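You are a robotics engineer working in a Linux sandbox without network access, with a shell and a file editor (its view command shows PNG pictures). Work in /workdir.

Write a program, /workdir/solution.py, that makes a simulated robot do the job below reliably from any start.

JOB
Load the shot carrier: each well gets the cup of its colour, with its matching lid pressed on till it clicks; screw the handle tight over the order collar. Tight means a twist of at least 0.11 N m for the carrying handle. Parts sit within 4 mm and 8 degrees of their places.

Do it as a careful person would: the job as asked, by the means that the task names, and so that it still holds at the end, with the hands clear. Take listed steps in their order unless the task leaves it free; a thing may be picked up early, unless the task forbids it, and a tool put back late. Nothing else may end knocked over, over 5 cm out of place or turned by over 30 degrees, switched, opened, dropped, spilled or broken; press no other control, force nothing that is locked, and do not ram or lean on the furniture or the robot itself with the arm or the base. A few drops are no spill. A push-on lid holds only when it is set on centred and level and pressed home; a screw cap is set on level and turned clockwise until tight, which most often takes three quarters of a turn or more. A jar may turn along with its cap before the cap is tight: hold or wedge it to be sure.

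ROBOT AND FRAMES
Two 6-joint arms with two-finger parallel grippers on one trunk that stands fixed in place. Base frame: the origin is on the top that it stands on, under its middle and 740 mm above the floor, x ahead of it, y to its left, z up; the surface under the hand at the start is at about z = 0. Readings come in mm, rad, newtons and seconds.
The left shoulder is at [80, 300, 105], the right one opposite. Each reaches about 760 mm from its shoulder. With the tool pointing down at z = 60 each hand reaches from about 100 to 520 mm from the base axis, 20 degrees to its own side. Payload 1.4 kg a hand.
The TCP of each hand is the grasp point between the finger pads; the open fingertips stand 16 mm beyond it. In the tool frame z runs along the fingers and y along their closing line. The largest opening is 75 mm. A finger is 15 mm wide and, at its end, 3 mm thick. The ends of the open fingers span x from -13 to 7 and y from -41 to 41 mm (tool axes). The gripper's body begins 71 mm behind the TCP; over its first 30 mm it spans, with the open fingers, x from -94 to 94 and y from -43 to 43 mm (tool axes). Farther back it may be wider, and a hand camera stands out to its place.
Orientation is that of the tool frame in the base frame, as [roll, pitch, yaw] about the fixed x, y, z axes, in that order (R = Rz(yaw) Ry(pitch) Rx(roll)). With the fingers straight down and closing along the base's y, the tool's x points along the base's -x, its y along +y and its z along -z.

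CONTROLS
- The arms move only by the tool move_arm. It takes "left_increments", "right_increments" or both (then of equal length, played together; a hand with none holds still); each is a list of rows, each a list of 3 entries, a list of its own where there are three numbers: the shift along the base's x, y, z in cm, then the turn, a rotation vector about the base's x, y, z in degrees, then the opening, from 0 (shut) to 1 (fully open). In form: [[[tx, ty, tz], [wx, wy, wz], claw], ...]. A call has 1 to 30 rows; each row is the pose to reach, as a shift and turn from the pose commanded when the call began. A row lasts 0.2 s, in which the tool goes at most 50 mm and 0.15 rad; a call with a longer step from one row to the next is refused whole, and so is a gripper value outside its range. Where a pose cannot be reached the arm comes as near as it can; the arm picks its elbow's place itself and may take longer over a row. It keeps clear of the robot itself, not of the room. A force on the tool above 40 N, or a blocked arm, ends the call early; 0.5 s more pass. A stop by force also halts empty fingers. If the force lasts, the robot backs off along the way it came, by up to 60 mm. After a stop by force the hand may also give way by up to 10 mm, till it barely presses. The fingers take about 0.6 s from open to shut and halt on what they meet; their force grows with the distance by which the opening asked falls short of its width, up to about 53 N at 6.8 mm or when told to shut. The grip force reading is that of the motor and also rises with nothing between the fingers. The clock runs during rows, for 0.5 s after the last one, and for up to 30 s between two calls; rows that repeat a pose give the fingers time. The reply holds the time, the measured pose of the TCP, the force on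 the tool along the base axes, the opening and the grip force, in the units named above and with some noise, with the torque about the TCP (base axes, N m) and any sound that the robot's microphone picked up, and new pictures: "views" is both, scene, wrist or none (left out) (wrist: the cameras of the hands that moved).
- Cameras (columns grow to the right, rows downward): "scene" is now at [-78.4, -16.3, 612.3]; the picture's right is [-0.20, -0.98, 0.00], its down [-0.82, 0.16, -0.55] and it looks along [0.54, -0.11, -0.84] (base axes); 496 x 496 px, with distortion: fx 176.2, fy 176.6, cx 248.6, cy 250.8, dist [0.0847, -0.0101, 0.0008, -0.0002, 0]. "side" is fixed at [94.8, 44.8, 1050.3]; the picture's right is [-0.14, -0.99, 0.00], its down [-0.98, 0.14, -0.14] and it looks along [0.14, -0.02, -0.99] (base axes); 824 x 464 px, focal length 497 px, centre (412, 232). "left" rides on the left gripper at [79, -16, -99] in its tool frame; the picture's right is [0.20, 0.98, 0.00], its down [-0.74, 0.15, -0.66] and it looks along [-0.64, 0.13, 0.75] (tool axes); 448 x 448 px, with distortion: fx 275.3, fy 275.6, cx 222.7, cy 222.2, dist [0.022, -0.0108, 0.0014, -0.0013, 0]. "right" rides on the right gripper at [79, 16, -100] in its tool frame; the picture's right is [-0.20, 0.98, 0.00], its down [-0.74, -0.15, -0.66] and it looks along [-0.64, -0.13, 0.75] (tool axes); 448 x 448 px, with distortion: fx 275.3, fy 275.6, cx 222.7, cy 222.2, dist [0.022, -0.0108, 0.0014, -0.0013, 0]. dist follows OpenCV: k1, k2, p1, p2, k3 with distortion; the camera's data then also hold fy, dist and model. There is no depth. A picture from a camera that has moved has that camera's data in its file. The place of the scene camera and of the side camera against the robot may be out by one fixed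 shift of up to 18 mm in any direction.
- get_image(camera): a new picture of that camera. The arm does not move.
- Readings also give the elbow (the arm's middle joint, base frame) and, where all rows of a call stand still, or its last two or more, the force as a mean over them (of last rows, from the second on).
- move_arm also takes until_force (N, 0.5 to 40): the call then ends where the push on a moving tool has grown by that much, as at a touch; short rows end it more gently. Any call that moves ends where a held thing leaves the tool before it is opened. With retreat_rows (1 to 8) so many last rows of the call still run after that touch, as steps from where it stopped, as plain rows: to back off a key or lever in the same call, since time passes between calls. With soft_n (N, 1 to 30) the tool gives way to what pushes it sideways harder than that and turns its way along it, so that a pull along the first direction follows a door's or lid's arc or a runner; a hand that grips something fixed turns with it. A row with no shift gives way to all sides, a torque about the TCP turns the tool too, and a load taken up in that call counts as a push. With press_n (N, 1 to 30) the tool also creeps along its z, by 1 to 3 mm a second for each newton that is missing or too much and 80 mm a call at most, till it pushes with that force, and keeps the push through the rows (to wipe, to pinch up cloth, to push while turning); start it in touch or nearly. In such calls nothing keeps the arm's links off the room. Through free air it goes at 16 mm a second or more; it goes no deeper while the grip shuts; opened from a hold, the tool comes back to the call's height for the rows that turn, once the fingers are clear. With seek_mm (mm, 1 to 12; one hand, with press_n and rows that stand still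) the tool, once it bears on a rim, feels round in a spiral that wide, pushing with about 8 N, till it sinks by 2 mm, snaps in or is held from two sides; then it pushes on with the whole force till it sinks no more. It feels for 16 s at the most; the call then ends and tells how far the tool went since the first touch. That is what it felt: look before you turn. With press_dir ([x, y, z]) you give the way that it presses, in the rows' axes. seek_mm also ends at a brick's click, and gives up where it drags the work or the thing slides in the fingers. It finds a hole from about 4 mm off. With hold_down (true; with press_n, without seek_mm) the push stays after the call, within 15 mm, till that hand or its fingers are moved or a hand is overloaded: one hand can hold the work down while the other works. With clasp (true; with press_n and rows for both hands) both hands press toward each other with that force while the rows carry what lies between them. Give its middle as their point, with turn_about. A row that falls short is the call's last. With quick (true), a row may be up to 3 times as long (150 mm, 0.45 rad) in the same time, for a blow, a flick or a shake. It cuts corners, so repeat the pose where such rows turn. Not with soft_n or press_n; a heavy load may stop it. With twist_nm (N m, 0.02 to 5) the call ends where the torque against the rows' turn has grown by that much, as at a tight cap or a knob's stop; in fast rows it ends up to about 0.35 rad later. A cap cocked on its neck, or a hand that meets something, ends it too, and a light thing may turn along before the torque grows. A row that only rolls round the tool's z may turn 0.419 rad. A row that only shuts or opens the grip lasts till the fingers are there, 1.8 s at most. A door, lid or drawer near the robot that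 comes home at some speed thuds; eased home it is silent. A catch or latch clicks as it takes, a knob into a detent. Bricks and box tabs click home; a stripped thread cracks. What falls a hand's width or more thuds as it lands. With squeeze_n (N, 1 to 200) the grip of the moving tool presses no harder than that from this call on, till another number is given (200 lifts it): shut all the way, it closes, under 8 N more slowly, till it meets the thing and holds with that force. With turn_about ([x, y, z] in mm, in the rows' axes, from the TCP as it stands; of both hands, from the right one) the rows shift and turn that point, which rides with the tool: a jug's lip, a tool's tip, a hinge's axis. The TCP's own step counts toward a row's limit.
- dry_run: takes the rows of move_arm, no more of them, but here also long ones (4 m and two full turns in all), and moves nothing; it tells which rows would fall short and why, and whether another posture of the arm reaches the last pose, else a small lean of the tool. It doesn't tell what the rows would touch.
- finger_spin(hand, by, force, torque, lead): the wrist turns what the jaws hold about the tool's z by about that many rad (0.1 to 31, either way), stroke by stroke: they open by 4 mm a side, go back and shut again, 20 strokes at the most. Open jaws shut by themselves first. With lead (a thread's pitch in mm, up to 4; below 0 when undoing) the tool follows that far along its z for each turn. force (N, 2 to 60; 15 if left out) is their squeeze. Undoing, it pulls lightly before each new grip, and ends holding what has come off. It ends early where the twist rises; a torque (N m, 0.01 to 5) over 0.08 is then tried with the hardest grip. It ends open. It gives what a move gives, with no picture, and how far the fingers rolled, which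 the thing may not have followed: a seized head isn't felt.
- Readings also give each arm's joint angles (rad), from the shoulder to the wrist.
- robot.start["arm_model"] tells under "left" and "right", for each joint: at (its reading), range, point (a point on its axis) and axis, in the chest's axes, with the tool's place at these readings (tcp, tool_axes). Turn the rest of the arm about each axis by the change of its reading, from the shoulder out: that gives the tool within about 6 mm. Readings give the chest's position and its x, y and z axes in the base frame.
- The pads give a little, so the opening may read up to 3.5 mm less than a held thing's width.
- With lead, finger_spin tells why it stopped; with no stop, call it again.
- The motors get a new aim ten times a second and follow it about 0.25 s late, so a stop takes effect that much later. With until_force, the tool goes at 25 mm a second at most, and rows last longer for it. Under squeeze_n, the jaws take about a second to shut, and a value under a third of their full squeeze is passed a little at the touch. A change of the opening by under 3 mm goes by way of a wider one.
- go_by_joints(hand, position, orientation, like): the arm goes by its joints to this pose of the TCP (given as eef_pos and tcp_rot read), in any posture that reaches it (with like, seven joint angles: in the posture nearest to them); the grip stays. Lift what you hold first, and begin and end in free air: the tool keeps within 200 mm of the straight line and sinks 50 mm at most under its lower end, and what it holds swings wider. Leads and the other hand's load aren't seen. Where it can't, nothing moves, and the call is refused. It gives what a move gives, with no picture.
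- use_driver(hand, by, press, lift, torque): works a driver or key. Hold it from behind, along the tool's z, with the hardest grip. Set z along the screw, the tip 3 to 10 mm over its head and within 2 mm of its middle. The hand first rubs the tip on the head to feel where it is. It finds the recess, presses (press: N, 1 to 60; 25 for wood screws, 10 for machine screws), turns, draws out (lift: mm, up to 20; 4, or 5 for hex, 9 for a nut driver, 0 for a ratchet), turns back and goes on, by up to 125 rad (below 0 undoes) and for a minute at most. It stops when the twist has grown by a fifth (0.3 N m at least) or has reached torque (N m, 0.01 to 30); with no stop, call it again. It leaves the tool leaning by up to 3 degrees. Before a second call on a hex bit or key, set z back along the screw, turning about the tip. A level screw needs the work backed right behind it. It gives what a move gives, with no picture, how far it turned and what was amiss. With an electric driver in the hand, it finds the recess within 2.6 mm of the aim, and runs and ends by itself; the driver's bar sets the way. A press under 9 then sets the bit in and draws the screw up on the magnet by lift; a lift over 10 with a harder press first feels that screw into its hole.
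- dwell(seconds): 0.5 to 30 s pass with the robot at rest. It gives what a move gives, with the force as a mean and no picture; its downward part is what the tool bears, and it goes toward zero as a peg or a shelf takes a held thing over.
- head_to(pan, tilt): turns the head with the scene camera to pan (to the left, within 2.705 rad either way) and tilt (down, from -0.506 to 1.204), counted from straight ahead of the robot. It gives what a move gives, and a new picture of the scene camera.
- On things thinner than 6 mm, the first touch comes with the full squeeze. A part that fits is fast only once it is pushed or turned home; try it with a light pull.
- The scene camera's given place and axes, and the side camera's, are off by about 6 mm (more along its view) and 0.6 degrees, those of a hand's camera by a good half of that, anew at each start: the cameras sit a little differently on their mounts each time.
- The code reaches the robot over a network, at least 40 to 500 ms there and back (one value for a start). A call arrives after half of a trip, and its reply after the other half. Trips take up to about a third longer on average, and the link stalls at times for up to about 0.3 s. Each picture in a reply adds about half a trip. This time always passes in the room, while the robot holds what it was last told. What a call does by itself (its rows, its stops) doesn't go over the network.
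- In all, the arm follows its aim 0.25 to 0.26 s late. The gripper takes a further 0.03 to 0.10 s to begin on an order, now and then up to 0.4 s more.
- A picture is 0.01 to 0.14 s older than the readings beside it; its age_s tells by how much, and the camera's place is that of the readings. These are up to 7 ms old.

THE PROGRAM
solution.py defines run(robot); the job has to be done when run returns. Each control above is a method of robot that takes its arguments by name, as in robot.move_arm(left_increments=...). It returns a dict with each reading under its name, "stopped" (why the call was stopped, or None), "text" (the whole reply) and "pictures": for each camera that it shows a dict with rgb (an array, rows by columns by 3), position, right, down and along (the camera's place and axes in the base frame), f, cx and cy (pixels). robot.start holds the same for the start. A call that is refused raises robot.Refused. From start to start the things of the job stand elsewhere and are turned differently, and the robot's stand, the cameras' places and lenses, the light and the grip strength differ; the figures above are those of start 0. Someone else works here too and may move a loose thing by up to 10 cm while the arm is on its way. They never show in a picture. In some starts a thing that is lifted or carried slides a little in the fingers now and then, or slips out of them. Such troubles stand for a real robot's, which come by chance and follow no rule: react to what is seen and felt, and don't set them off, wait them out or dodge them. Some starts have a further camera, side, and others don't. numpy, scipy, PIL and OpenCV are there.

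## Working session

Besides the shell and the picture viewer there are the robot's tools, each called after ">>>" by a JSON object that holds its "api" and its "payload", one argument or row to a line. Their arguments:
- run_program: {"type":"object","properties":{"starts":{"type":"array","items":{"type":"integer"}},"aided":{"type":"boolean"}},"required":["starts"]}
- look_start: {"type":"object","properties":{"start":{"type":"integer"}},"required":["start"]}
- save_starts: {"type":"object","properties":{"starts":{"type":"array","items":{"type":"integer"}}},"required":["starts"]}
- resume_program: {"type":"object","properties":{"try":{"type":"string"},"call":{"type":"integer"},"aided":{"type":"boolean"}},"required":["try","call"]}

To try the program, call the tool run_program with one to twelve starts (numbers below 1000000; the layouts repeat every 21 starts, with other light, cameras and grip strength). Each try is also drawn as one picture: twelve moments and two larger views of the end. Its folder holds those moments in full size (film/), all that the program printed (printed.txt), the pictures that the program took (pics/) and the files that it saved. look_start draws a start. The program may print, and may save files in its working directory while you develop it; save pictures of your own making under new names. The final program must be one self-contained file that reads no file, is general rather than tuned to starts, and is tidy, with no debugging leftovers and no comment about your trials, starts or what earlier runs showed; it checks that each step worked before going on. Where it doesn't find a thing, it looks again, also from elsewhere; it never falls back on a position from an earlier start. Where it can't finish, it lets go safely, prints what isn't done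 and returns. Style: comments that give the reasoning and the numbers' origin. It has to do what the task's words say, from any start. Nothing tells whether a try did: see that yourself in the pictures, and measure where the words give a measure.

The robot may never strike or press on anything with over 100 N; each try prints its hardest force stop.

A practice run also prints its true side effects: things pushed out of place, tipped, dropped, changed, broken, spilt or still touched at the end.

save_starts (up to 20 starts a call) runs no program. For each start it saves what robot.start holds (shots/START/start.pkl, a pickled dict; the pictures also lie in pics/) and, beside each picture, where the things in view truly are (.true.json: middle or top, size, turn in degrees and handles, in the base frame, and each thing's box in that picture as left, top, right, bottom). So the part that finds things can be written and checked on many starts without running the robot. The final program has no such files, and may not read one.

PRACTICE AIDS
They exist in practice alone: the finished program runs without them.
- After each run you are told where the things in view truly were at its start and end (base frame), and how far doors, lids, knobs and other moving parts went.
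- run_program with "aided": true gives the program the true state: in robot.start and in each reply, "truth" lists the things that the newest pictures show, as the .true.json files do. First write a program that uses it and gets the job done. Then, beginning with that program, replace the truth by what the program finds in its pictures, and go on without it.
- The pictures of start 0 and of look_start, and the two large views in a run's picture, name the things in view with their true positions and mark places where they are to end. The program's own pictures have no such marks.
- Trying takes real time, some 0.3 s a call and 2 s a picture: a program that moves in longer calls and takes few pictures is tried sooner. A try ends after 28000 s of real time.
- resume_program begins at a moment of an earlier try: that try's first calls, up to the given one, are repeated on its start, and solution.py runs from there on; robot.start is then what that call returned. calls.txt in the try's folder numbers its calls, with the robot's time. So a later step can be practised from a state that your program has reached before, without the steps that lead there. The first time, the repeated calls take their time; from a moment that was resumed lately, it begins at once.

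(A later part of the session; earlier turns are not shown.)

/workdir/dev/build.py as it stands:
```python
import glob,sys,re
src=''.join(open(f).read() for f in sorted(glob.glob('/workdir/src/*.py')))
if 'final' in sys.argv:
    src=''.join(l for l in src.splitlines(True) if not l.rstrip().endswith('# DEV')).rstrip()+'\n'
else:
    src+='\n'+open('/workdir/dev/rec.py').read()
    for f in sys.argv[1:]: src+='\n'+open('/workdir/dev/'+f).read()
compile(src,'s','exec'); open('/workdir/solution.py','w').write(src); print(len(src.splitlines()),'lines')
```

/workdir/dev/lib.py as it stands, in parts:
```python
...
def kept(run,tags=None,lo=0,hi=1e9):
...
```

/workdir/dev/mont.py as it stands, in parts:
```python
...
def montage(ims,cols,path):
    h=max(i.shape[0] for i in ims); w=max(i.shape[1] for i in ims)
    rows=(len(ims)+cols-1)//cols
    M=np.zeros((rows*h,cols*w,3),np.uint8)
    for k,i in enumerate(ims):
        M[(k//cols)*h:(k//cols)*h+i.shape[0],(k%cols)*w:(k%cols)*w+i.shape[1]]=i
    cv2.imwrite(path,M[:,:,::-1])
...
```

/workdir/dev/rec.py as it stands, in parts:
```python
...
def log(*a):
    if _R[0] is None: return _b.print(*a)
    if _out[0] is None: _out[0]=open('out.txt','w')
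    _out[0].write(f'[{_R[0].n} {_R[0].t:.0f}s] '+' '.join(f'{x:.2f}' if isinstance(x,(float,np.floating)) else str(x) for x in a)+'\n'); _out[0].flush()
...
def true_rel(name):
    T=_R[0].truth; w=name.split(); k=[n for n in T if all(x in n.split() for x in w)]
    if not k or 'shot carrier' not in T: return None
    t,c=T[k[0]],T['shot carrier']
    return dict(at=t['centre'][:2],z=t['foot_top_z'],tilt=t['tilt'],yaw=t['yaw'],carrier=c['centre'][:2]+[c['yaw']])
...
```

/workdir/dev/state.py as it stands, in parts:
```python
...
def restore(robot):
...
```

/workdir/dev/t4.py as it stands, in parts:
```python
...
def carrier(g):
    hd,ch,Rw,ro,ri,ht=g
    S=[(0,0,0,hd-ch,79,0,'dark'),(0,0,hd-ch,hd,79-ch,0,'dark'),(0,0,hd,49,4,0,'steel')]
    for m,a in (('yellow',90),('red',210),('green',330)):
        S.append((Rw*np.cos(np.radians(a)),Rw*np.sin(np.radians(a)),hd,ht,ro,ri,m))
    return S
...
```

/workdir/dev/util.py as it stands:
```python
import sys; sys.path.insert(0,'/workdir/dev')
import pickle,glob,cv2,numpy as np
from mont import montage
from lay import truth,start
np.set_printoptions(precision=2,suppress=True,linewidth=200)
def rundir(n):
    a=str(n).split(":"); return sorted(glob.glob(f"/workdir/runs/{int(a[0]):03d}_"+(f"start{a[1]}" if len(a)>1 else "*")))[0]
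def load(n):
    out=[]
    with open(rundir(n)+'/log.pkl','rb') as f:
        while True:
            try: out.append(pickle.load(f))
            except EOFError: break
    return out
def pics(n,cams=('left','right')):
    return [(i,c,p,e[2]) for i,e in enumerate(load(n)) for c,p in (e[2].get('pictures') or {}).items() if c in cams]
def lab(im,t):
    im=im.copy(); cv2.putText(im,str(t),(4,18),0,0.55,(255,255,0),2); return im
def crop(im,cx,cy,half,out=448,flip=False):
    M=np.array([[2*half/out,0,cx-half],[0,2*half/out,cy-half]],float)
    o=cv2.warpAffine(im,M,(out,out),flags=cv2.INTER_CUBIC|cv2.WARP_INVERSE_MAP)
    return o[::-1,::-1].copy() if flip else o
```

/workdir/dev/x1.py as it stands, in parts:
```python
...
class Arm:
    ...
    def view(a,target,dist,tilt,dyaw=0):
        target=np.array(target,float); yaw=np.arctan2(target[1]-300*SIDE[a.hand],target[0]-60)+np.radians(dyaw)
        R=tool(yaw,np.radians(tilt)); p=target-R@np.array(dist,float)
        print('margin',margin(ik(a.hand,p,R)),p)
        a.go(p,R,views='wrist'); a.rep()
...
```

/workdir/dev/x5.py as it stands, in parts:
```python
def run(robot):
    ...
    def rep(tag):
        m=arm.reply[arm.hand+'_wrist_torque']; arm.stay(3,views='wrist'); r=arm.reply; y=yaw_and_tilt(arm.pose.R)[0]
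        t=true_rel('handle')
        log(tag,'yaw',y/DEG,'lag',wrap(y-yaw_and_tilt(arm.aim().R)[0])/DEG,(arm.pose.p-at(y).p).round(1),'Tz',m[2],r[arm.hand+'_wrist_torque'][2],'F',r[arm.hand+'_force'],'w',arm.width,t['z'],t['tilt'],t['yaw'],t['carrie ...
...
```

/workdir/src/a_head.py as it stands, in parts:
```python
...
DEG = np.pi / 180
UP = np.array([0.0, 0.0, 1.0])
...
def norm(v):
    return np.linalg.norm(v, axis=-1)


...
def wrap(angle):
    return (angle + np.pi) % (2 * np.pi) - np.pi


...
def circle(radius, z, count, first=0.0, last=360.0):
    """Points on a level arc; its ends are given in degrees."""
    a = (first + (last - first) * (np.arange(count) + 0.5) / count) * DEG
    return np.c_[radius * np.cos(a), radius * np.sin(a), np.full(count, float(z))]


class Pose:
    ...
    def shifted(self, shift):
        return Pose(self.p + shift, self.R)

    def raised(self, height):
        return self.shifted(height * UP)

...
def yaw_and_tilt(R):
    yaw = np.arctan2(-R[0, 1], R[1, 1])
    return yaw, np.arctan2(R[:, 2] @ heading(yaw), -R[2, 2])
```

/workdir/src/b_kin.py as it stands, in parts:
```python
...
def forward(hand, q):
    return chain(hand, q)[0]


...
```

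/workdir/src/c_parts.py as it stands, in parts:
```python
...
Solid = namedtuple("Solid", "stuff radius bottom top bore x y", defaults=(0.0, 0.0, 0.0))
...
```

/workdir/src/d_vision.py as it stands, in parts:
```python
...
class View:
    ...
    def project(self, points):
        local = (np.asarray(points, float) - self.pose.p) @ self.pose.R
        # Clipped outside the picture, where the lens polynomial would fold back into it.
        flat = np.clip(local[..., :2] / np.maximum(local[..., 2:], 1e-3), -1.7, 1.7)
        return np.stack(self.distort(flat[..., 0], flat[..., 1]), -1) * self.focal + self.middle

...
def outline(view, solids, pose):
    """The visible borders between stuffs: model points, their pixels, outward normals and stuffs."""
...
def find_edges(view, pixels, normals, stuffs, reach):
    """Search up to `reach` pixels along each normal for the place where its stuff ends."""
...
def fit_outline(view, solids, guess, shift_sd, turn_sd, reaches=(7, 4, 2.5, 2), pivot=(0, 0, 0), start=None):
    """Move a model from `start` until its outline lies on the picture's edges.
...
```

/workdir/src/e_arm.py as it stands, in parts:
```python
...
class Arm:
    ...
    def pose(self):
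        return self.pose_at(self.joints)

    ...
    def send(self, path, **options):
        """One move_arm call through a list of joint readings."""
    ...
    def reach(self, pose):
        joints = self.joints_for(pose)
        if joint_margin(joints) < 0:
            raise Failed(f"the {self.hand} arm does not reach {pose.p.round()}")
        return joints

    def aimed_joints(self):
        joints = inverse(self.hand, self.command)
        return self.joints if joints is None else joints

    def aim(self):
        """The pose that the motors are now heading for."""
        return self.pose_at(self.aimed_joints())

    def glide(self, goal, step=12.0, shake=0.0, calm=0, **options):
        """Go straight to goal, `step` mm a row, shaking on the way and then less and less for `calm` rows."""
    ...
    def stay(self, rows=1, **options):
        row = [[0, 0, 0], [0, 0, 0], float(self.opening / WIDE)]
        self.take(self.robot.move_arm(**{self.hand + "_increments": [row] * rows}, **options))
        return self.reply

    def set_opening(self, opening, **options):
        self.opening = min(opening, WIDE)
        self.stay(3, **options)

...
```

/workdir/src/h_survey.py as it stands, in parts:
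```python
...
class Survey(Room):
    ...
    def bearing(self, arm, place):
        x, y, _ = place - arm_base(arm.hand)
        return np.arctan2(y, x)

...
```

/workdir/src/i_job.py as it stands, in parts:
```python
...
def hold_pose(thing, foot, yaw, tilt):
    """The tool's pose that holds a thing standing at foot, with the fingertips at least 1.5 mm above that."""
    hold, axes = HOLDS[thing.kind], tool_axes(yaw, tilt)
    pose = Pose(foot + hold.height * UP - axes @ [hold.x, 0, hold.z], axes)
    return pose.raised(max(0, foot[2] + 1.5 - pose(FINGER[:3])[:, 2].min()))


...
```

```bash
cd /workdir/dev && ls ../runs | tail -1; ./o 13 settle | cut -c1-170
```

```text
013_start3
== /workdir/runs/013_start3/out.txt
[0 0s] [-8, 0, 8, 17, 25, 32, 37, 41, 42, 41, 37, 32, 24, 16, 7, 0, -17]
[2 703s] 0 yaw 4.59 lag 0.47 [-0.1 0.3 -1.8] Tz 0.09 0.04 F [-1.7, -1.9, -2] w 30.70 [40, 144] 0 25.00 [286, -36, -89]
[4 708s] 0 yaw -40.36 lag 0.52 [0.4 -0.2 -2.1] Tz 0.08 0.05 F [-1.4, -1.3, -1.9] w 30.70 [39, 143] 0 -20.00 [286, -36, -89]
[6 711s] open yaw -40.56 lag 0.32 [0.5 0.2 -2.1] Tz 0.04 0.04 F [-0.5, -0.5, -0.2] w 49.90 [39, 143] 0 -20.00 [286, -36, -89]
[11 727s] shut yaw 119.23 lag 0.10 [0. 0.3 1.8] Tz -0.03 0.03 F [0.6, -0.8, 0] w 30.70 [39, 143] 0 -20.00 [286, -36, -89]
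[13 731s] 1 yaw 74.31 lag 0.25 [-0.1 1.3 1.4] Tz 0.11 0.03 F [0.7, 0.3, 3] w 30.70 [39, 143] 0 -65.00 [286, -36, -89]
[15 736s] 1 yaw 29.38 lag 0.31 [1.4 1.2 1.3] Tz 0.13 0.09 F [-0.6, -1.3, 0.2] w 30.70 [39, 143] 0 -110.00 [286, -36, -89]
[17 740s] 1 yaw -15.21 lag 0.72 [1.5 -0. 1.2] Tz 0.03 0.05 F [0.1, 0.5, 0] w 30.70 [39, 143] 0 -155.00 [286, -36, -89]
[19 743s] open yaw -15.26 lag 0.68 [1.5 -0. 1.1] Tz 0.06 0.04 F [-0.3, -1.4, 0.5] w 49.60 [39, 143] 0 -155.00 [286, -36, -89]
[23 755s] shut yaw 119.00 lag 0.00 [0.2 0.3 -0.1] Tz 0.06 0.03 F [-1.1, -0.4, 0.1] w 30.70 [39, 143] 0 -155.00 [286, -36, -89]
[25 759s] 2 yaw 74.60 lag 0.54 [0.4 0.1 -0.6] Tz 0.04 0.04 F [2, 1.4, 2.4] w 30.70 [39, 143] 0 161.00 [286, -36, -89]
[27 763s] 2 yaw 29.74 lag 0.68 [1.1 0. -0.5] Tz 0.10 0.11 F [-1.5, -1, 0] w 30.70 [39, 143] 0 116.00 [286, -36, -89]
[29 767s] 2 yaw -15.13 lag 0.81 [0.9 -0.3 -0.5] Tz 0.08 0.07 F [0.8, 0.1, 1] w 30.70 [39, 143] 0 71.00 [286, -36, -89]
[31 770s] open yaw -15.16 lag 0.78 [1. -0.4 -0.9] Tz 0.05 0.04 F [-0.7, -0.7, -0.1] w 49.60 [38, 142] 0 71.00 [286, -36, -89]
[35 782s] shut yaw 119.33 lag 0.08 [0.6 0.4 -0.4] Tz -0.04 -0.01 F [1.1, 1.1, 0] w 30.70 [38, 143] 0 70.00 [286, -36, -89]
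[37 786s] 3 yaw 74.40 lag 0.34 [0.3 1.4 -0.5] Tz 0.08 0.05 F [1.7, 1.6, 2.7] w 30.70 [38, 142] 0 25.00 [286, -36, -89]
[39 790s] 3 yaw 29.46 lag 0.39 [1.2 0.1 -0.7] Tz 0.11 0.06 F [-1.7, -0.9, 0] w 30.70 [38, 142] 0 -20.00 [286, -36, -89]
[41 794s] 3 yaw -15.11 lag 0.83 [1.4 -0.4 -1. ] Tz 0.11 0.10 F [1.6, 1.1, 1.3] w 30.70 [38, 142] 0 -65.00 [286, -36, -89]
[43 797s] open yaw -15.57 lag 0.37 [0.6 -0.9 -1.6] Tz 0.07 0.03 F [-0.5, -0.2, 0.5] w 49.60 [38, 142] 0 -65.00 [286, -36, -89]
[47 809s] shut yaw 119.01 lag 0.22 [0.5 -0.2 -0.2] Tz 0.01 0.07 F [1.1, 0.9, 0.7] w 30.70 [38, 142] 0 -65.00 [286, -36, -89]
[49 813s] 4 yaw 74.80 lag 0.74 [-0. 0.4 -0.6] Tz 0.06 0.05 F [2.5, 2, 2.5] w 30.70 [38, 142] 0 -109.00 [286, -36, -89]
[51 817s] 4 yaw 29.60 lag 0.54 [-0.1 0.7 -0.7] Tz 0.13 0.06 F [0.4, -1.7, -0.3] w 30.70 [38, 142] 0 -155.00 [286, -36, -89]
[53 822s] 4 yaw -15.33 lag 0.60 [0.2 0.7 -0.9] Tz 0.03 0.02 F [-1.9, -2.7, 0.7] w 30.70 [38, 142] 0 160.00 [286, -36, -89]
[55 825s] open yaw -15.53 lag 0.41 [0.5 0.4 -1. ] Tz 0.01 0.06 F [0.2, -0.6, -0.1] w 49.60 [38, 142] 0 160.00 [286, -36, -89]
[59 836s] shut yaw 119.17 lag 0.04 [0.1 0.8 0.6] Tz 0.01 -0.01 F [-0.6, -0.5, -0.6] w 30.70 [38, 142] 0 160.00 [286, -36, -89]
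[61 841s] 5 yaw 74.97 lag 0.90 [0.8 1. 0.5] Tz 0.08 0.05 F [0.2, 0.4, 1.4] w 30.70 [37, 141] 0 116.00 [286, -36, -89]
[63 845s] 5 yaw 29.70 lag 0.64 [1.5 0.5 0.4] Tz 0.14 0.04 F [0.8, 0.6, 1.1] w 30.70 [37, 141] 0 70.00 [286, -36, -89]
[65 849s] 5 yaw -15.31 lag 0.63 [1.5 -0.1 0.1] Tz 0.02 0.06 F [-0.2, -0.2, 0.8] w 30.70 [37, 141] 0 25.00 [286, -36, -89]
[67 852s] open yaw -15.28 lag 0.66 [1. -0.6 -0.8] Tz 0.03 0.01 F [-0.2, -0.8, 0.4] w 49.60 [37, 141] 0 25.00 [286, -36, -89]
[71 864s] shut yaw 119.07 lag -0.06 [0.6 -0.2 -0.4] Tz 0.00 -0.02 F [0.4, 0.2, 0.5] w 30.70 [37, 141] 0 25.00 [286, -36, -89]
[73 868s] 6 yaw 74.38 lag 0.32 [0.1 0.3 -0.6] Tz 0.10 0.06 F [1.2, 0.8, 2.5] w 30.70 [37, 141] 0 -20.00 [286, -36, -89]
[75 872s] 6 yaw 29.66 lag 0.60 [0.2 0.1 -1.1] Tz 0.08 0.02 F [-0.3, -1, 1.1] w 30.70 [37, 141] 0 -65.00 [286, -36, -89]
[77 876s] 6 yaw -14.91 lag 1.02 [0.4 -0.3 -0.7] Tz 0.11 0.09 F [0.3, 0.2, 0.5] w 30.70 [37, 141] 0 -109.00 [286, -36, -89]
[79 879s] open yaw -15.47 lag 0.47 [-0.3 -0.3 -1.3] Tz 0.08 0.04 F [-1.2, -1.1, -1.3] w 49.60 [37, 141] 0 -110.00 [286, -36, -89]
[83 891s] shut yaw 119.06 lag -0.03 [0.9 -0.3 1. ] Tz -0.01 -0.05 F [-1.4, -1, 0.1] w 30.70 [37, 141] 0 -110.00 [286, -36, -89]
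[85 895s] 7 yaw 74.60 lag 0.54 [0.1 0.8 1. ] Tz 0.05 0.05 F [-0.8, -1.7, 2.1] w 30.70 [36, 140] 0 -155.00 [286, -36, -89]
[87 899s] 7 yaw 29.82 lag 0.76 [0.9 0.2 0.8] Tz 0.09 0.06 F [-0.6, 0.1, 2.3] w 30.70 [36, 140] 0 161.00 [286, -36, -89]
[89 903s] 7 yaw -14.93 lag 1.01 [1.1 -0.7 1.1] Tz 0.12 0.08 F [0.5, 0.7, 3] w 30.70 [36, 141] 0 116.00 [286, -36, -89]
[91 906s] open yaw -15.31 lag 0.62 [0.3 -0.4 -2.6] Tz 0.05 0.10 F [0.2, -0.9, 0.4] w 49.60 [36, 140] 0 116.00 [286, -36, -89]
[95 918s] shut yaw 118.95 lag -0.05 [0.7 0.3 -1.5] Tz 0.01 0.01 F [1.1, 1.3, -0.7] w 30.70 [36, 140] 0 116.00 [286, -36, -89]
[97 922s] 8 yaw 74.44 lag 0.38 [0. 1.1 -1.6] Tz 0.05 0.07 F [2.7, 0.7, 1.5] w 30.70 [36, 140] 0 71.00 [286, -36, -89]
[99 926s] 8 yaw 31.37 lag 2.31 [-0.4 -0. -1.9] Tz 0.46 0.37 F [-0.6, -1.6, -0.8] w 30.70 [36, 140] 0 28.00 [285, -36, -110]
```

```bash
cd /workdir/dev && tail -1 ../runs/013_start3/calls.txt; cat > x6.py <<'E'
def run(robot):
    S=restore(robot); job=S.job; arm=job.arms[S.hand]; th=arm.held
    yaw,tilt=yaw_and_tilt(arm.pose.R); b=job.bearing(arm,job.carrier.p)
    foot=job.carrier.p+40*UP
    def at(y,dz=0): return hold_pose(th,foot+dz*UP,y,tilt)
    yaw=b+25*DEG; arm.command=forward(arm.hand,arm.reach(at(yaw,-4))); arm.stay()
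    def rep(tag):
        m=arm.reply[arm.hand+'_wrist_torque']; T=[arm.stay(2)[arm.hand+'_wrist_torque'][2] for _ in range(3)]; arm.stay(3,views='wrist'); r=arm.reply; y=yaw_and_tilt(arm.pose.R)[0]
        t=true_rel('handle')
        log(tag,'yaw',y/DEG,'lag',wrap(y-yaw_and_tilt(arm.aim().R)[0])/DEG,'Tz',m[2],T,t['yaw'],t['carrier'][2],t['yaw']-t['carrier'][2])
    for d in [-8,-4]+[-2]*8+[1]*10+[2]*4:
        yaw+=d*DEG; arm.glide(at(yaw,-4)); rep(d)
    log(arm.reply['text'][:600])
    arm.set_opening(60); arm.held=None; arm.glide(arm.aim().raised(40))
    rng=np.random.default_rng(0); P0=arm.aim().shifted([20,-40,0]); arm.glide(P0)
    base=np.array([.5,.6,-1,1.5,1,1])
    for name,amp,n,per,pat in (('14,10',14,10,1,base),('24,10',24,10,1,base),('24,20',24,20,1,base),('14,20',14,20,1,base),('14,20,slow',14,20,2,np.array([.8,.8,-1,1.5,1,1])),('9,24,slow',9,24,2,np.array([.8,.8,-1,1.5,1.3,1.3])),('20,20,even',20,20,1,np.array([1,1,-1,1,1,1]))):
        E=[];Q=[]
        for k in range(10):
            arm.glide(P0.shifted(rng.uniform(-6,6,3))); q=arm.aimed_joints()
            arm.send([q+amp/1000*pat*(-1)**(i//per)*(1-i/n) for i in range(n+1)])
            E.append(arm.reading.p-arm.command.p); Q.append(1000*(arm.joints-q))
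        log(name,np.mean(E,0),np.std(E,0),np.mean(Q,0).round(1),np.std(Q,0).round(1))
E
python3 build.py state.py x6.py
```

```text
375 926.4 s move_arm
1283 lines
```

>>> {"api": "resume_program", "payload": {
  "try": "013_start3",
  "call": 373,
  "aided": true
}}

```text
start 3: the program ran to its end; ended at 1465 s after 264 calls; force stops 0; side effects: none; picture: runs/014_start3/film.png
truly, at the start (base frame, mm): shot carrier middle [286.0, -36.0, 25.0], turned -88.0 degrees; green shot cup middle [149.0, -158.0, 26.0], turned 46.0 degrees; yellow shot cup middle [348.0, 106.0, 26.0], turned -14.0 degrees; red shot cup middle [184.0, 196.0, 26.0], turned -65.0 degrees; order collar middle [480.0, -283.0, 10.0], turned 122.0 degrees; green shot lid middle [423.0, -110.0, 6.0], turned 126.0 degrees; yellow shot lid middle [203.0, 106.0, 6.0], turned -135.0 degrees; red shot lid middle [300.0, -191.0, 6.0], turned -25.0 degrees; carrying handle middle [129.0, 9.0, 52.0], turned 97.0 degrees; blue shot cup middle [370.0, 280.0, 26.0], turned -90.0 degrees; blue shot lid middle [350.0, -280.0, 6.0], turned -90.0 degrees; leaflet middle [598.0, 15.0, 133.0], turned -93.0 degrees
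truly, at the end (base frame, mm): shot carrier middle [285.0, -36.0, 25.0], turned -92.0 degrees; green shot cup middle [258.0, -78.0, 42.0], turned 64.0 degrees; yellow shot cup middle [335.0, -38.0, 42.0], turned -31.0 degrees; red shot cup middle [261.0, 7.0, 42.0], turned -87.0 degrees; order collar middle [286.0, -36.0, 26.0], turned 154.0 degrees; green shot lid middle [258.0, -78.0, 66.0], turned 33.0 degrees; yellow shot lid middle [335.0, -38.0, 66.0], turned -119.0 degrees; red shot lid middle [261.0, 7.0, 66.0], turned 22.0 degrees; carrying handle middle [285.0, -36.0, 88.0], turned 58.0 degrees; blue shot cup middle [370.0, 280.0, 26.0], turned -90.0 degrees; blue shot lid middle [350.0, -280.0, 6.0], turned -90.0 degrees; leaflet middle [598.0, 15.0, 133.0], turned -93.0 degrees
```

```bash
cd /workdir/dev && ./o 14 settle | cut -c1-170
```

```text
== /workdir/runs/014_start3/out.txt
[6 930s] -8 yaw 66.73 lag 0.67 Tz 0.18 [0.16, 0.13, 0.12] 63.00 -89.00 152.00
[11 936s] -4 yaw 63.30 lag 1.23 Tz 0.18 [0.17, 0.18, 0.2] 60.00 -89.00 149.00
[16 942s] -2 yaw 61.40 lag 1.34 Tz 0.20 [0.17, 0.19, 0.18] 58.00 -89.00 147.00
[21 948s] -2 yaw 59.33 lag 1.27 Tz 0.28 [0.26, 0.23, 0.22] 56.00 -89.00 145.00
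[26 954s] -2 yaw 57.38 lag 1.32 Tz 0.31 [0.18, 0.22, 0.23] 54.00 -90.00 144.00
[31 960s] -2 yaw 55.73 lag 1.67 Tz 0.40 [0.31, 0.27, 0.26] 52.00 -90.00 142.00
[36 966s] -2 yaw 53.82 lag 1.76 Tz 0.33 [0.35, 0.3, 0.27] 51.00 -90.00 141.00
[41 973s] -2 yaw 51.98 lag 1.92 Tz 0.36 [0.38, 0.29, 0.29] 49.00 -91.00 140.00
[46 979s] -2 yaw 50.26 lag 2.20 Tz 0.39 [0.35, 0.32, 0.31] 48.00 -91.00 139.00
[51 985s] -2 yaw 48.18 lag 2.12 Tz 0.41 [0.39, 0.37, 0.32] 46.00 -92.00 138.00
[56 991s] 1 yaw 48.22 lag 1.16 Tz 0.14 [0.21, 0.19, 0.21] 46.00 -92.00 138.00
[61 997s] 1 yaw 48.31 lag 0.25 Tz 0.06 [0.04, 0.05, 0.05] 46.00 -92.00 138.00
[66 1003s] 1 yaw 48.32 lag -0.75 Tz -0.03 [-0.03, -0.02, -0.04] 46.00 -92.00 138.00
[71 1009s] 1 yaw 48.60 lag -1.46 Tz -0.18 [-0.17, -0.14, -0.14] 46.00 -92.00 138.00
[76 1015s] 1 yaw 49.29 lag -1.77 Tz -0.34 [-0.29, -0.29, -0.2] 46.00 -92.00 138.00
[81 1021s] 1 yaw 50.04 lag -2.03 Tz -0.29 [-0.3, -0.27, -0.24] 47.00 -92.00 139.00
[86 1027s] 1 yaw 51.41 lag -1.65 Tz -0.42 [-0.32, -0.3, -0.28] 48.00 -92.00 140.00
[91 1034s] 1 yaw 52.27 lag -1.79 Tz -0.28 [-0.24, -0.24, -0.23] 49.00 -92.00 141.00
[96 1040s] 1 yaw 53.42 lag -1.64 Tz -0.27 [-0.26, -0.24, -0.22] 50.00 -92.00 142.00
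[101 1046s] 1 yaw 54.38 lag -1.68 Tz -0.31 [-0.24, -0.25, -0.18] 50.00 -92.00 142.00
[106 1052s] 2 yaw 56.77 lag -1.29 Tz -0.29 [-0.2, -0.16, -0.18] 52.00 -92.00 144.00
[111 1058s] 2 yaw 58.91 lag -1.15 Tz -0.39 [-0.21, -0.17, -0.15] 54.00 -92.00 146.00
[116 1064s] 2 yaw 60.81 lag -1.25 Tz -0.20 [-0.15, -0.18, -0.13] 56.00 -92.00 148.00
[121 1070s] 2 yaw 62.90 lag -1.16 Tz -0.13 [-0.13, -0.16, -0.14] 58.00 -92.00 150.00
[121 1070s] t: 1070.2
left_eef_pos: [216.3, 396, 170.4]
left_tcp_rot: [3.112, 0.279, -2.604]
left_force: [-0.2, 0.4, -0.4]
left_mean force: [0.26, -0.04, -0.03]
left_wrist_torque: [0.01, -0.01, 0.01]
left_grip_width: 75.1
left_grip_force: 0.1
left_joint angles: [-0.524, -0.405, 0, 1.953, 1.316, 1.604, 0.014]
left_elbow: [-12.8, 258.1, 347.9]
right_eef_pos: [287.4, -37.8, 136]
right_tcp_rot: [3.131, 0.307, -1.956]
right_force: [-1.1, -1.4, -0.5]
right_mean force: [-1.63, -1.19, -0.21]
right_wrist_torque: [0.05, -0.03, -0.11]
right_grip_width: 30.7
right_grip_force: 45.8
right_joint angles: [0.843, 0.
[144 1116s] 14,10 [-1.17 0.33 0.58] [0.5 0.46 0.78] [2.4 -2.9 1.1 0.7 -0.7 3. ] [1.8 1.9 4.3 3. 1.3 1.9]
[164 1156s] 24,10 [-1. 0.28 0.21] [0.41 0.53 0.68] [1.8 -2.6 2.4 -0.5 -1.1 2.5] [1.6 1.9 4. 2.9 1.5 2. ]
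[184 1215s] 24,20 [-0.99 0.23 0.57] [0.49 0.34 0.7 ] [1.8 -2.4 0.6 1.1 -1.1 1.7] [1.4 1.6 3.3 2.9 1.8 1.7]
[204 1276s] 14,20 [-1.06 0.49 0.22] [0.38 0.33 0.32] [2.1 -2.4 2.1 -0.6 -1.6 2.2] [1.3 1.6 1.4 1.9 1.9 2.3]
[224 1336s] 14,20,slow [-0.94 0.21 0.44] [0.23 0.64 0.33] [1.9 -3.4 2.4 -0.7 -0.4 1.6] [1.6 2.3 3.1 2.3 1.9 2.6]
[244 1405s] 9,24,slow [-1.14 0.35 0.14] [0.4 0.43 0.47] [2.6 -2.6 2.5 -0.5 -0. 3.7] [1.8 1.3 2.2 1.8 2.2 2.3]
[264 1465s] 20,20,even [-1.26 0.43 0.27] [0.39 0.45 0.44] [2.5 -1.6 0.7 1.2 -0.9 4.5] [1.4 1.8 2.1 1.6 1.2 1.6]
```

```bash
cd /workdir/dev && stat -c '%w %y %n' ../runs/01[0-4]*/log.pkl | cut -c12-19,47-55,71-; python3 - <<'E'
from lib import *
K=kept(12,['locate','grip','carrier'])
sel=[k for k in K if (k.n,k.tag) in ((257,'locate'),(261,'locate'),(274,'grip'),(274,'carrier'),(243,'grip'),(163+1,'carrier'))]
print([(k.n,k.tag) for k in K if k.n>250])
ims=[]
for k in sel:
    im=cv2.resize(k.view.rgb.clip(0,255).astype(np.uint8),None,fx=1.25,fy=1.25)
    for x,y in (outline(k.view,k.solids,k.pose)[1]+.5)*1.25-.5: cv2.circle(im,(int(round(x)),int(round(y))),1,(0,255,255),-1)
    ims.append(lab(im[::-1,::-1].copy(),f'{k.n} {k.name}'))
montage(ims,3,'../out/m.png')
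E
```

```text
11:37:55 11:40:290 ../runs/010_start0/log.pkl
11:37:56 11:40:280 ../runs/010_start1/log.pkl
11:41:41 11:45:260 ../runs/011_start3/log.pkl
11:46:36 11:56:090 ../runs/012_start3/log.pkl
12:05:27 12:08:500 ../runs/013_start3/log.pkl
12:13:06 12:18:390 ../runs/014_start3/log.pkl
[(254, 'carrier'), (257, 'locate'), (259, 'locate'), (261, 'locate'), (265, 'grip'), (268, 'grip'), (268, 'carrier'), (270, 'grip'), (270, 'carrier'), (272, 'grip'), (272, 'carrier'), (274, 'grip'), (274, 'carrier')]
```

View /workdir/out/m.png

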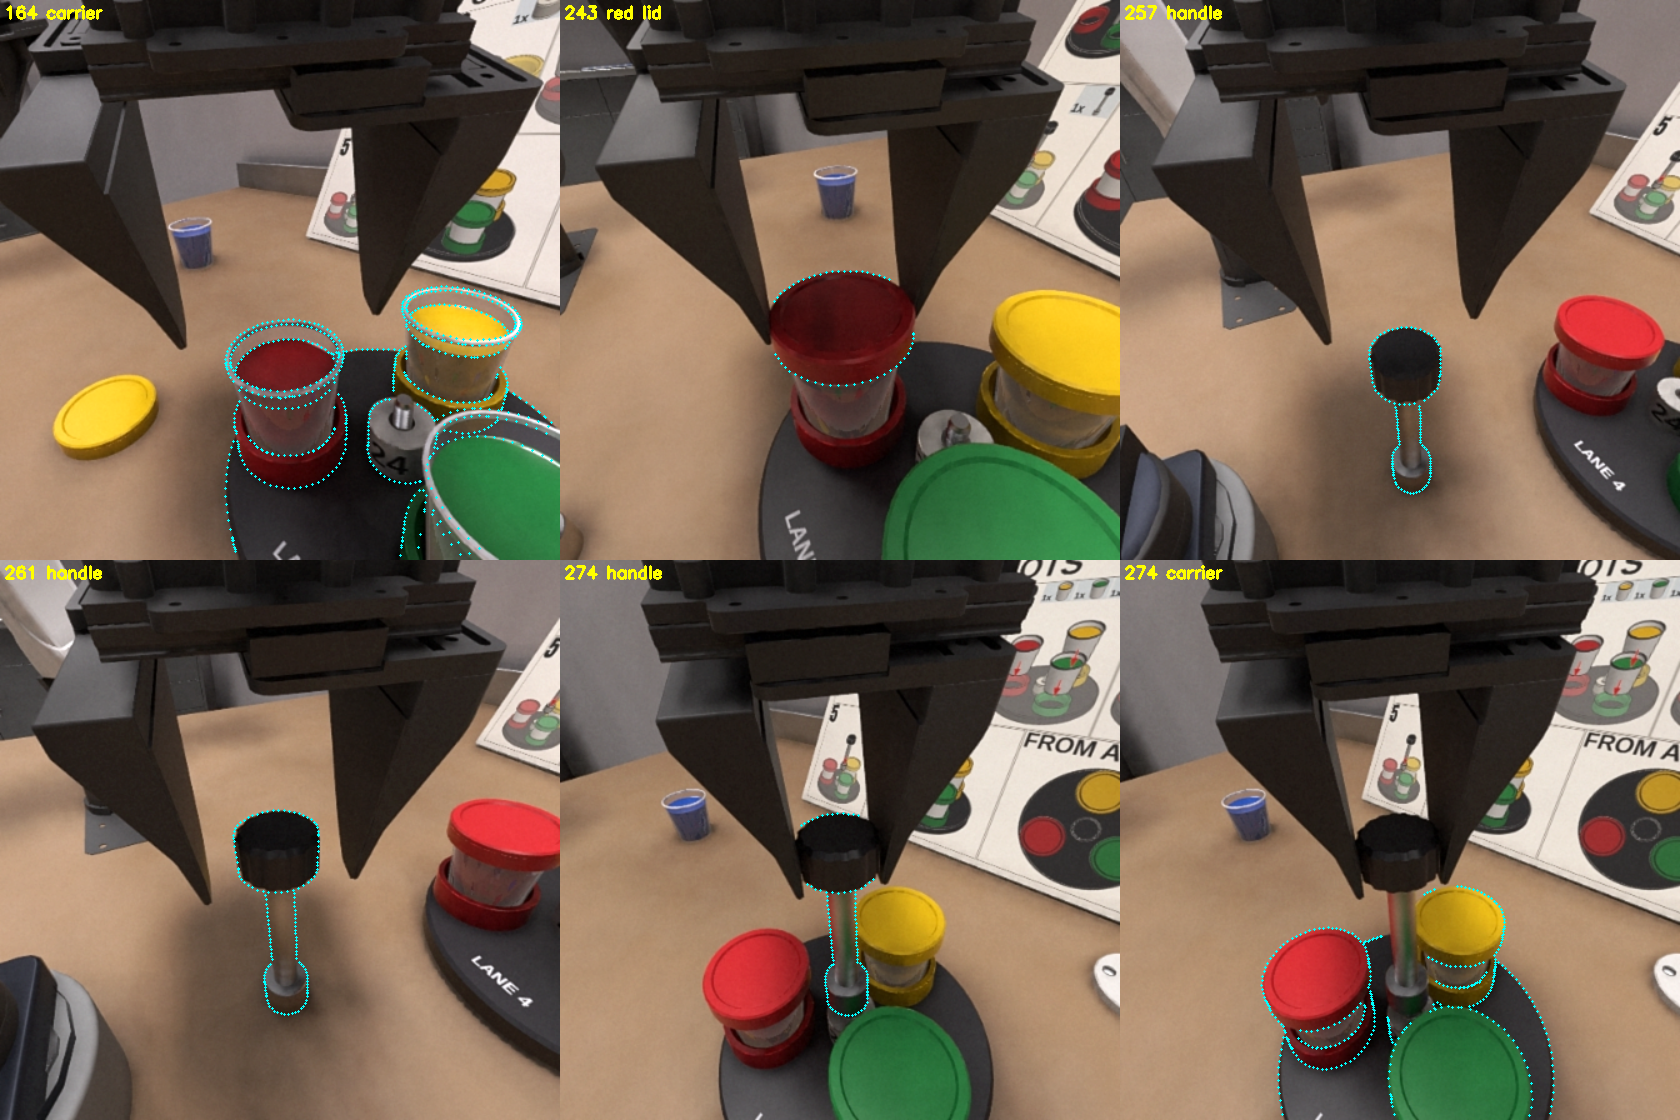

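```bash
cd /workdir/dev && cat > t17.py <<'E'
from lib import *
from scipy.optimize import least_squares
def cup(g,c): return [Solid(c,g[0],g[1]-0.05,g[1]),Solid('plain',20,0,g[1]-0.05),Solid('plain',g[0]+0.6,g[1]-0.05,g[3],g[0]),Solid('shiny',g[4],g[3],51.7,g[2])]
def lid(g,c): return [Solid(c,g[0],0,g[1])]
def collar(g,c): return [Solid('shiny',g[0],0,g[1],g[2]),Solid('plain',g[2],0,g[1]-0.05)]
def handle(g,c): return [Solid('black',g[0],g[1],104),Solid('shiny',g[2],g[4],g[1]),Solid('shiny',g[3],0,g[4])]
K=[k for r in sys.argv[1:] for k in kept(r,['locate']) if setattr(k,'run',r) is None]
for f,g in ((cup,[22.4,42,23.2,50.3,25]),(lid,[28,11]),(collar,[13.7,20,5]),(handle,[15.6,88,6,11,16])):
    g=np.array(g,float); V=[k for k in K if f.__name__ in k.name and fit_outline(k.view,k.solids,k.pose,2,0,(2,)).share>0.6]; names=sorted({(k.run,k.name) for k in V})
    for it in range(4):
        D=[]
        for k in V:
            c=k.name.split()[0]; S=f(g,c); ft=fit_outline(k.view,S,k.pose,4,0,(3,2)); k.pose=ft.pose; k.share=ft.share
            P,px,n,st=outline(k.view,S,k.pose); e,ok=find_edges(k.view,px,n,st,2); P,n,e=P[ok],n[ok],e[ok]
            r=norm(P[:,:2]); J=[]
            for j in range(len(g)):
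                S2=f(g+np.eye(len(g))[j],c); d=np.zeros_like(P)
                for a,b in zip(S,S2):
                    if a.stuff=='plain': continue
                    for ra,rb in ((a.radius,b.radius),(a.bore,b.bore)):
                        m=(np.abs(r-ra)<1e-6)&(P[:,2]>a.bottom-1e-6)&(P[:,2]<a.top+1e-6); d[m,:2]=(rb-ra)*P[m,:2]/r[m,None]
                        for za,zb in ((a.top,b.top),(a.bottom,b.bottom)): d[m&(np.abs(P[:,2]-za)<1e-6),2]=zb-za
                J.append(d)
            D.append((k,P,np.array(J),n,e))
        def res(x):
            out=[];pos={}
            for i,(k,P,J,n,e) in enumerate(D):
                p=k.pose.p+x[len(g)+3*i:][:3]; pos.setdefault((k.run,k.name),[]).append(p)
                r=((k.view.project(P+np.tensordot(x[:len(g)],J,1)+p)-e)*n).sum(1); out.append(np.sign(r)*np.sqrt(np.log1p((r/0.5)**2)))
            for p in pos.values(): out.append(((p-np.mean(p,0))/0.4).ravel()); out.append([np.mean(p,0)[2]/1.2])
            return np.concatenate(out)
        x=least_squares(res,np.zeros(len(g)+3*len(D)),max_nfev=10).x; g=g+x[:len(g)]
    print(f.__name__,g,len(V),'share',np.mean([k.share for k in V]).round(2),np.min([k.share for k in V]).round(2),'z',np.array([k.pose.p[2] for k in V]).round(1)[:15])
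E
python3 t17.py 12 11
```

```text
cup [22.6  42.79 23.39 50.04 25.06] 9 share 0.91 0.83 z [-1.2 -1.3 -1.   1.1  0.4  0.7  1.8  2.   2.4]
lid [27.66 10.81] 9 share 0.96 0.91 z [-0.1 -0.2 -0.1  1.   0.8  1.  -0.7 -0.7 -0.8]
collar [13.85 19.55  5.24] 8 share 0.94 0.85 z [0.7 1.  0.8 0.1 0.4 0.1 0.3 0.5]
handle [15.81 89.92  6.16 10.5  18.3 ] 3 share 0.76 0.76 z [-0.1 -0.6 -0.3]
```

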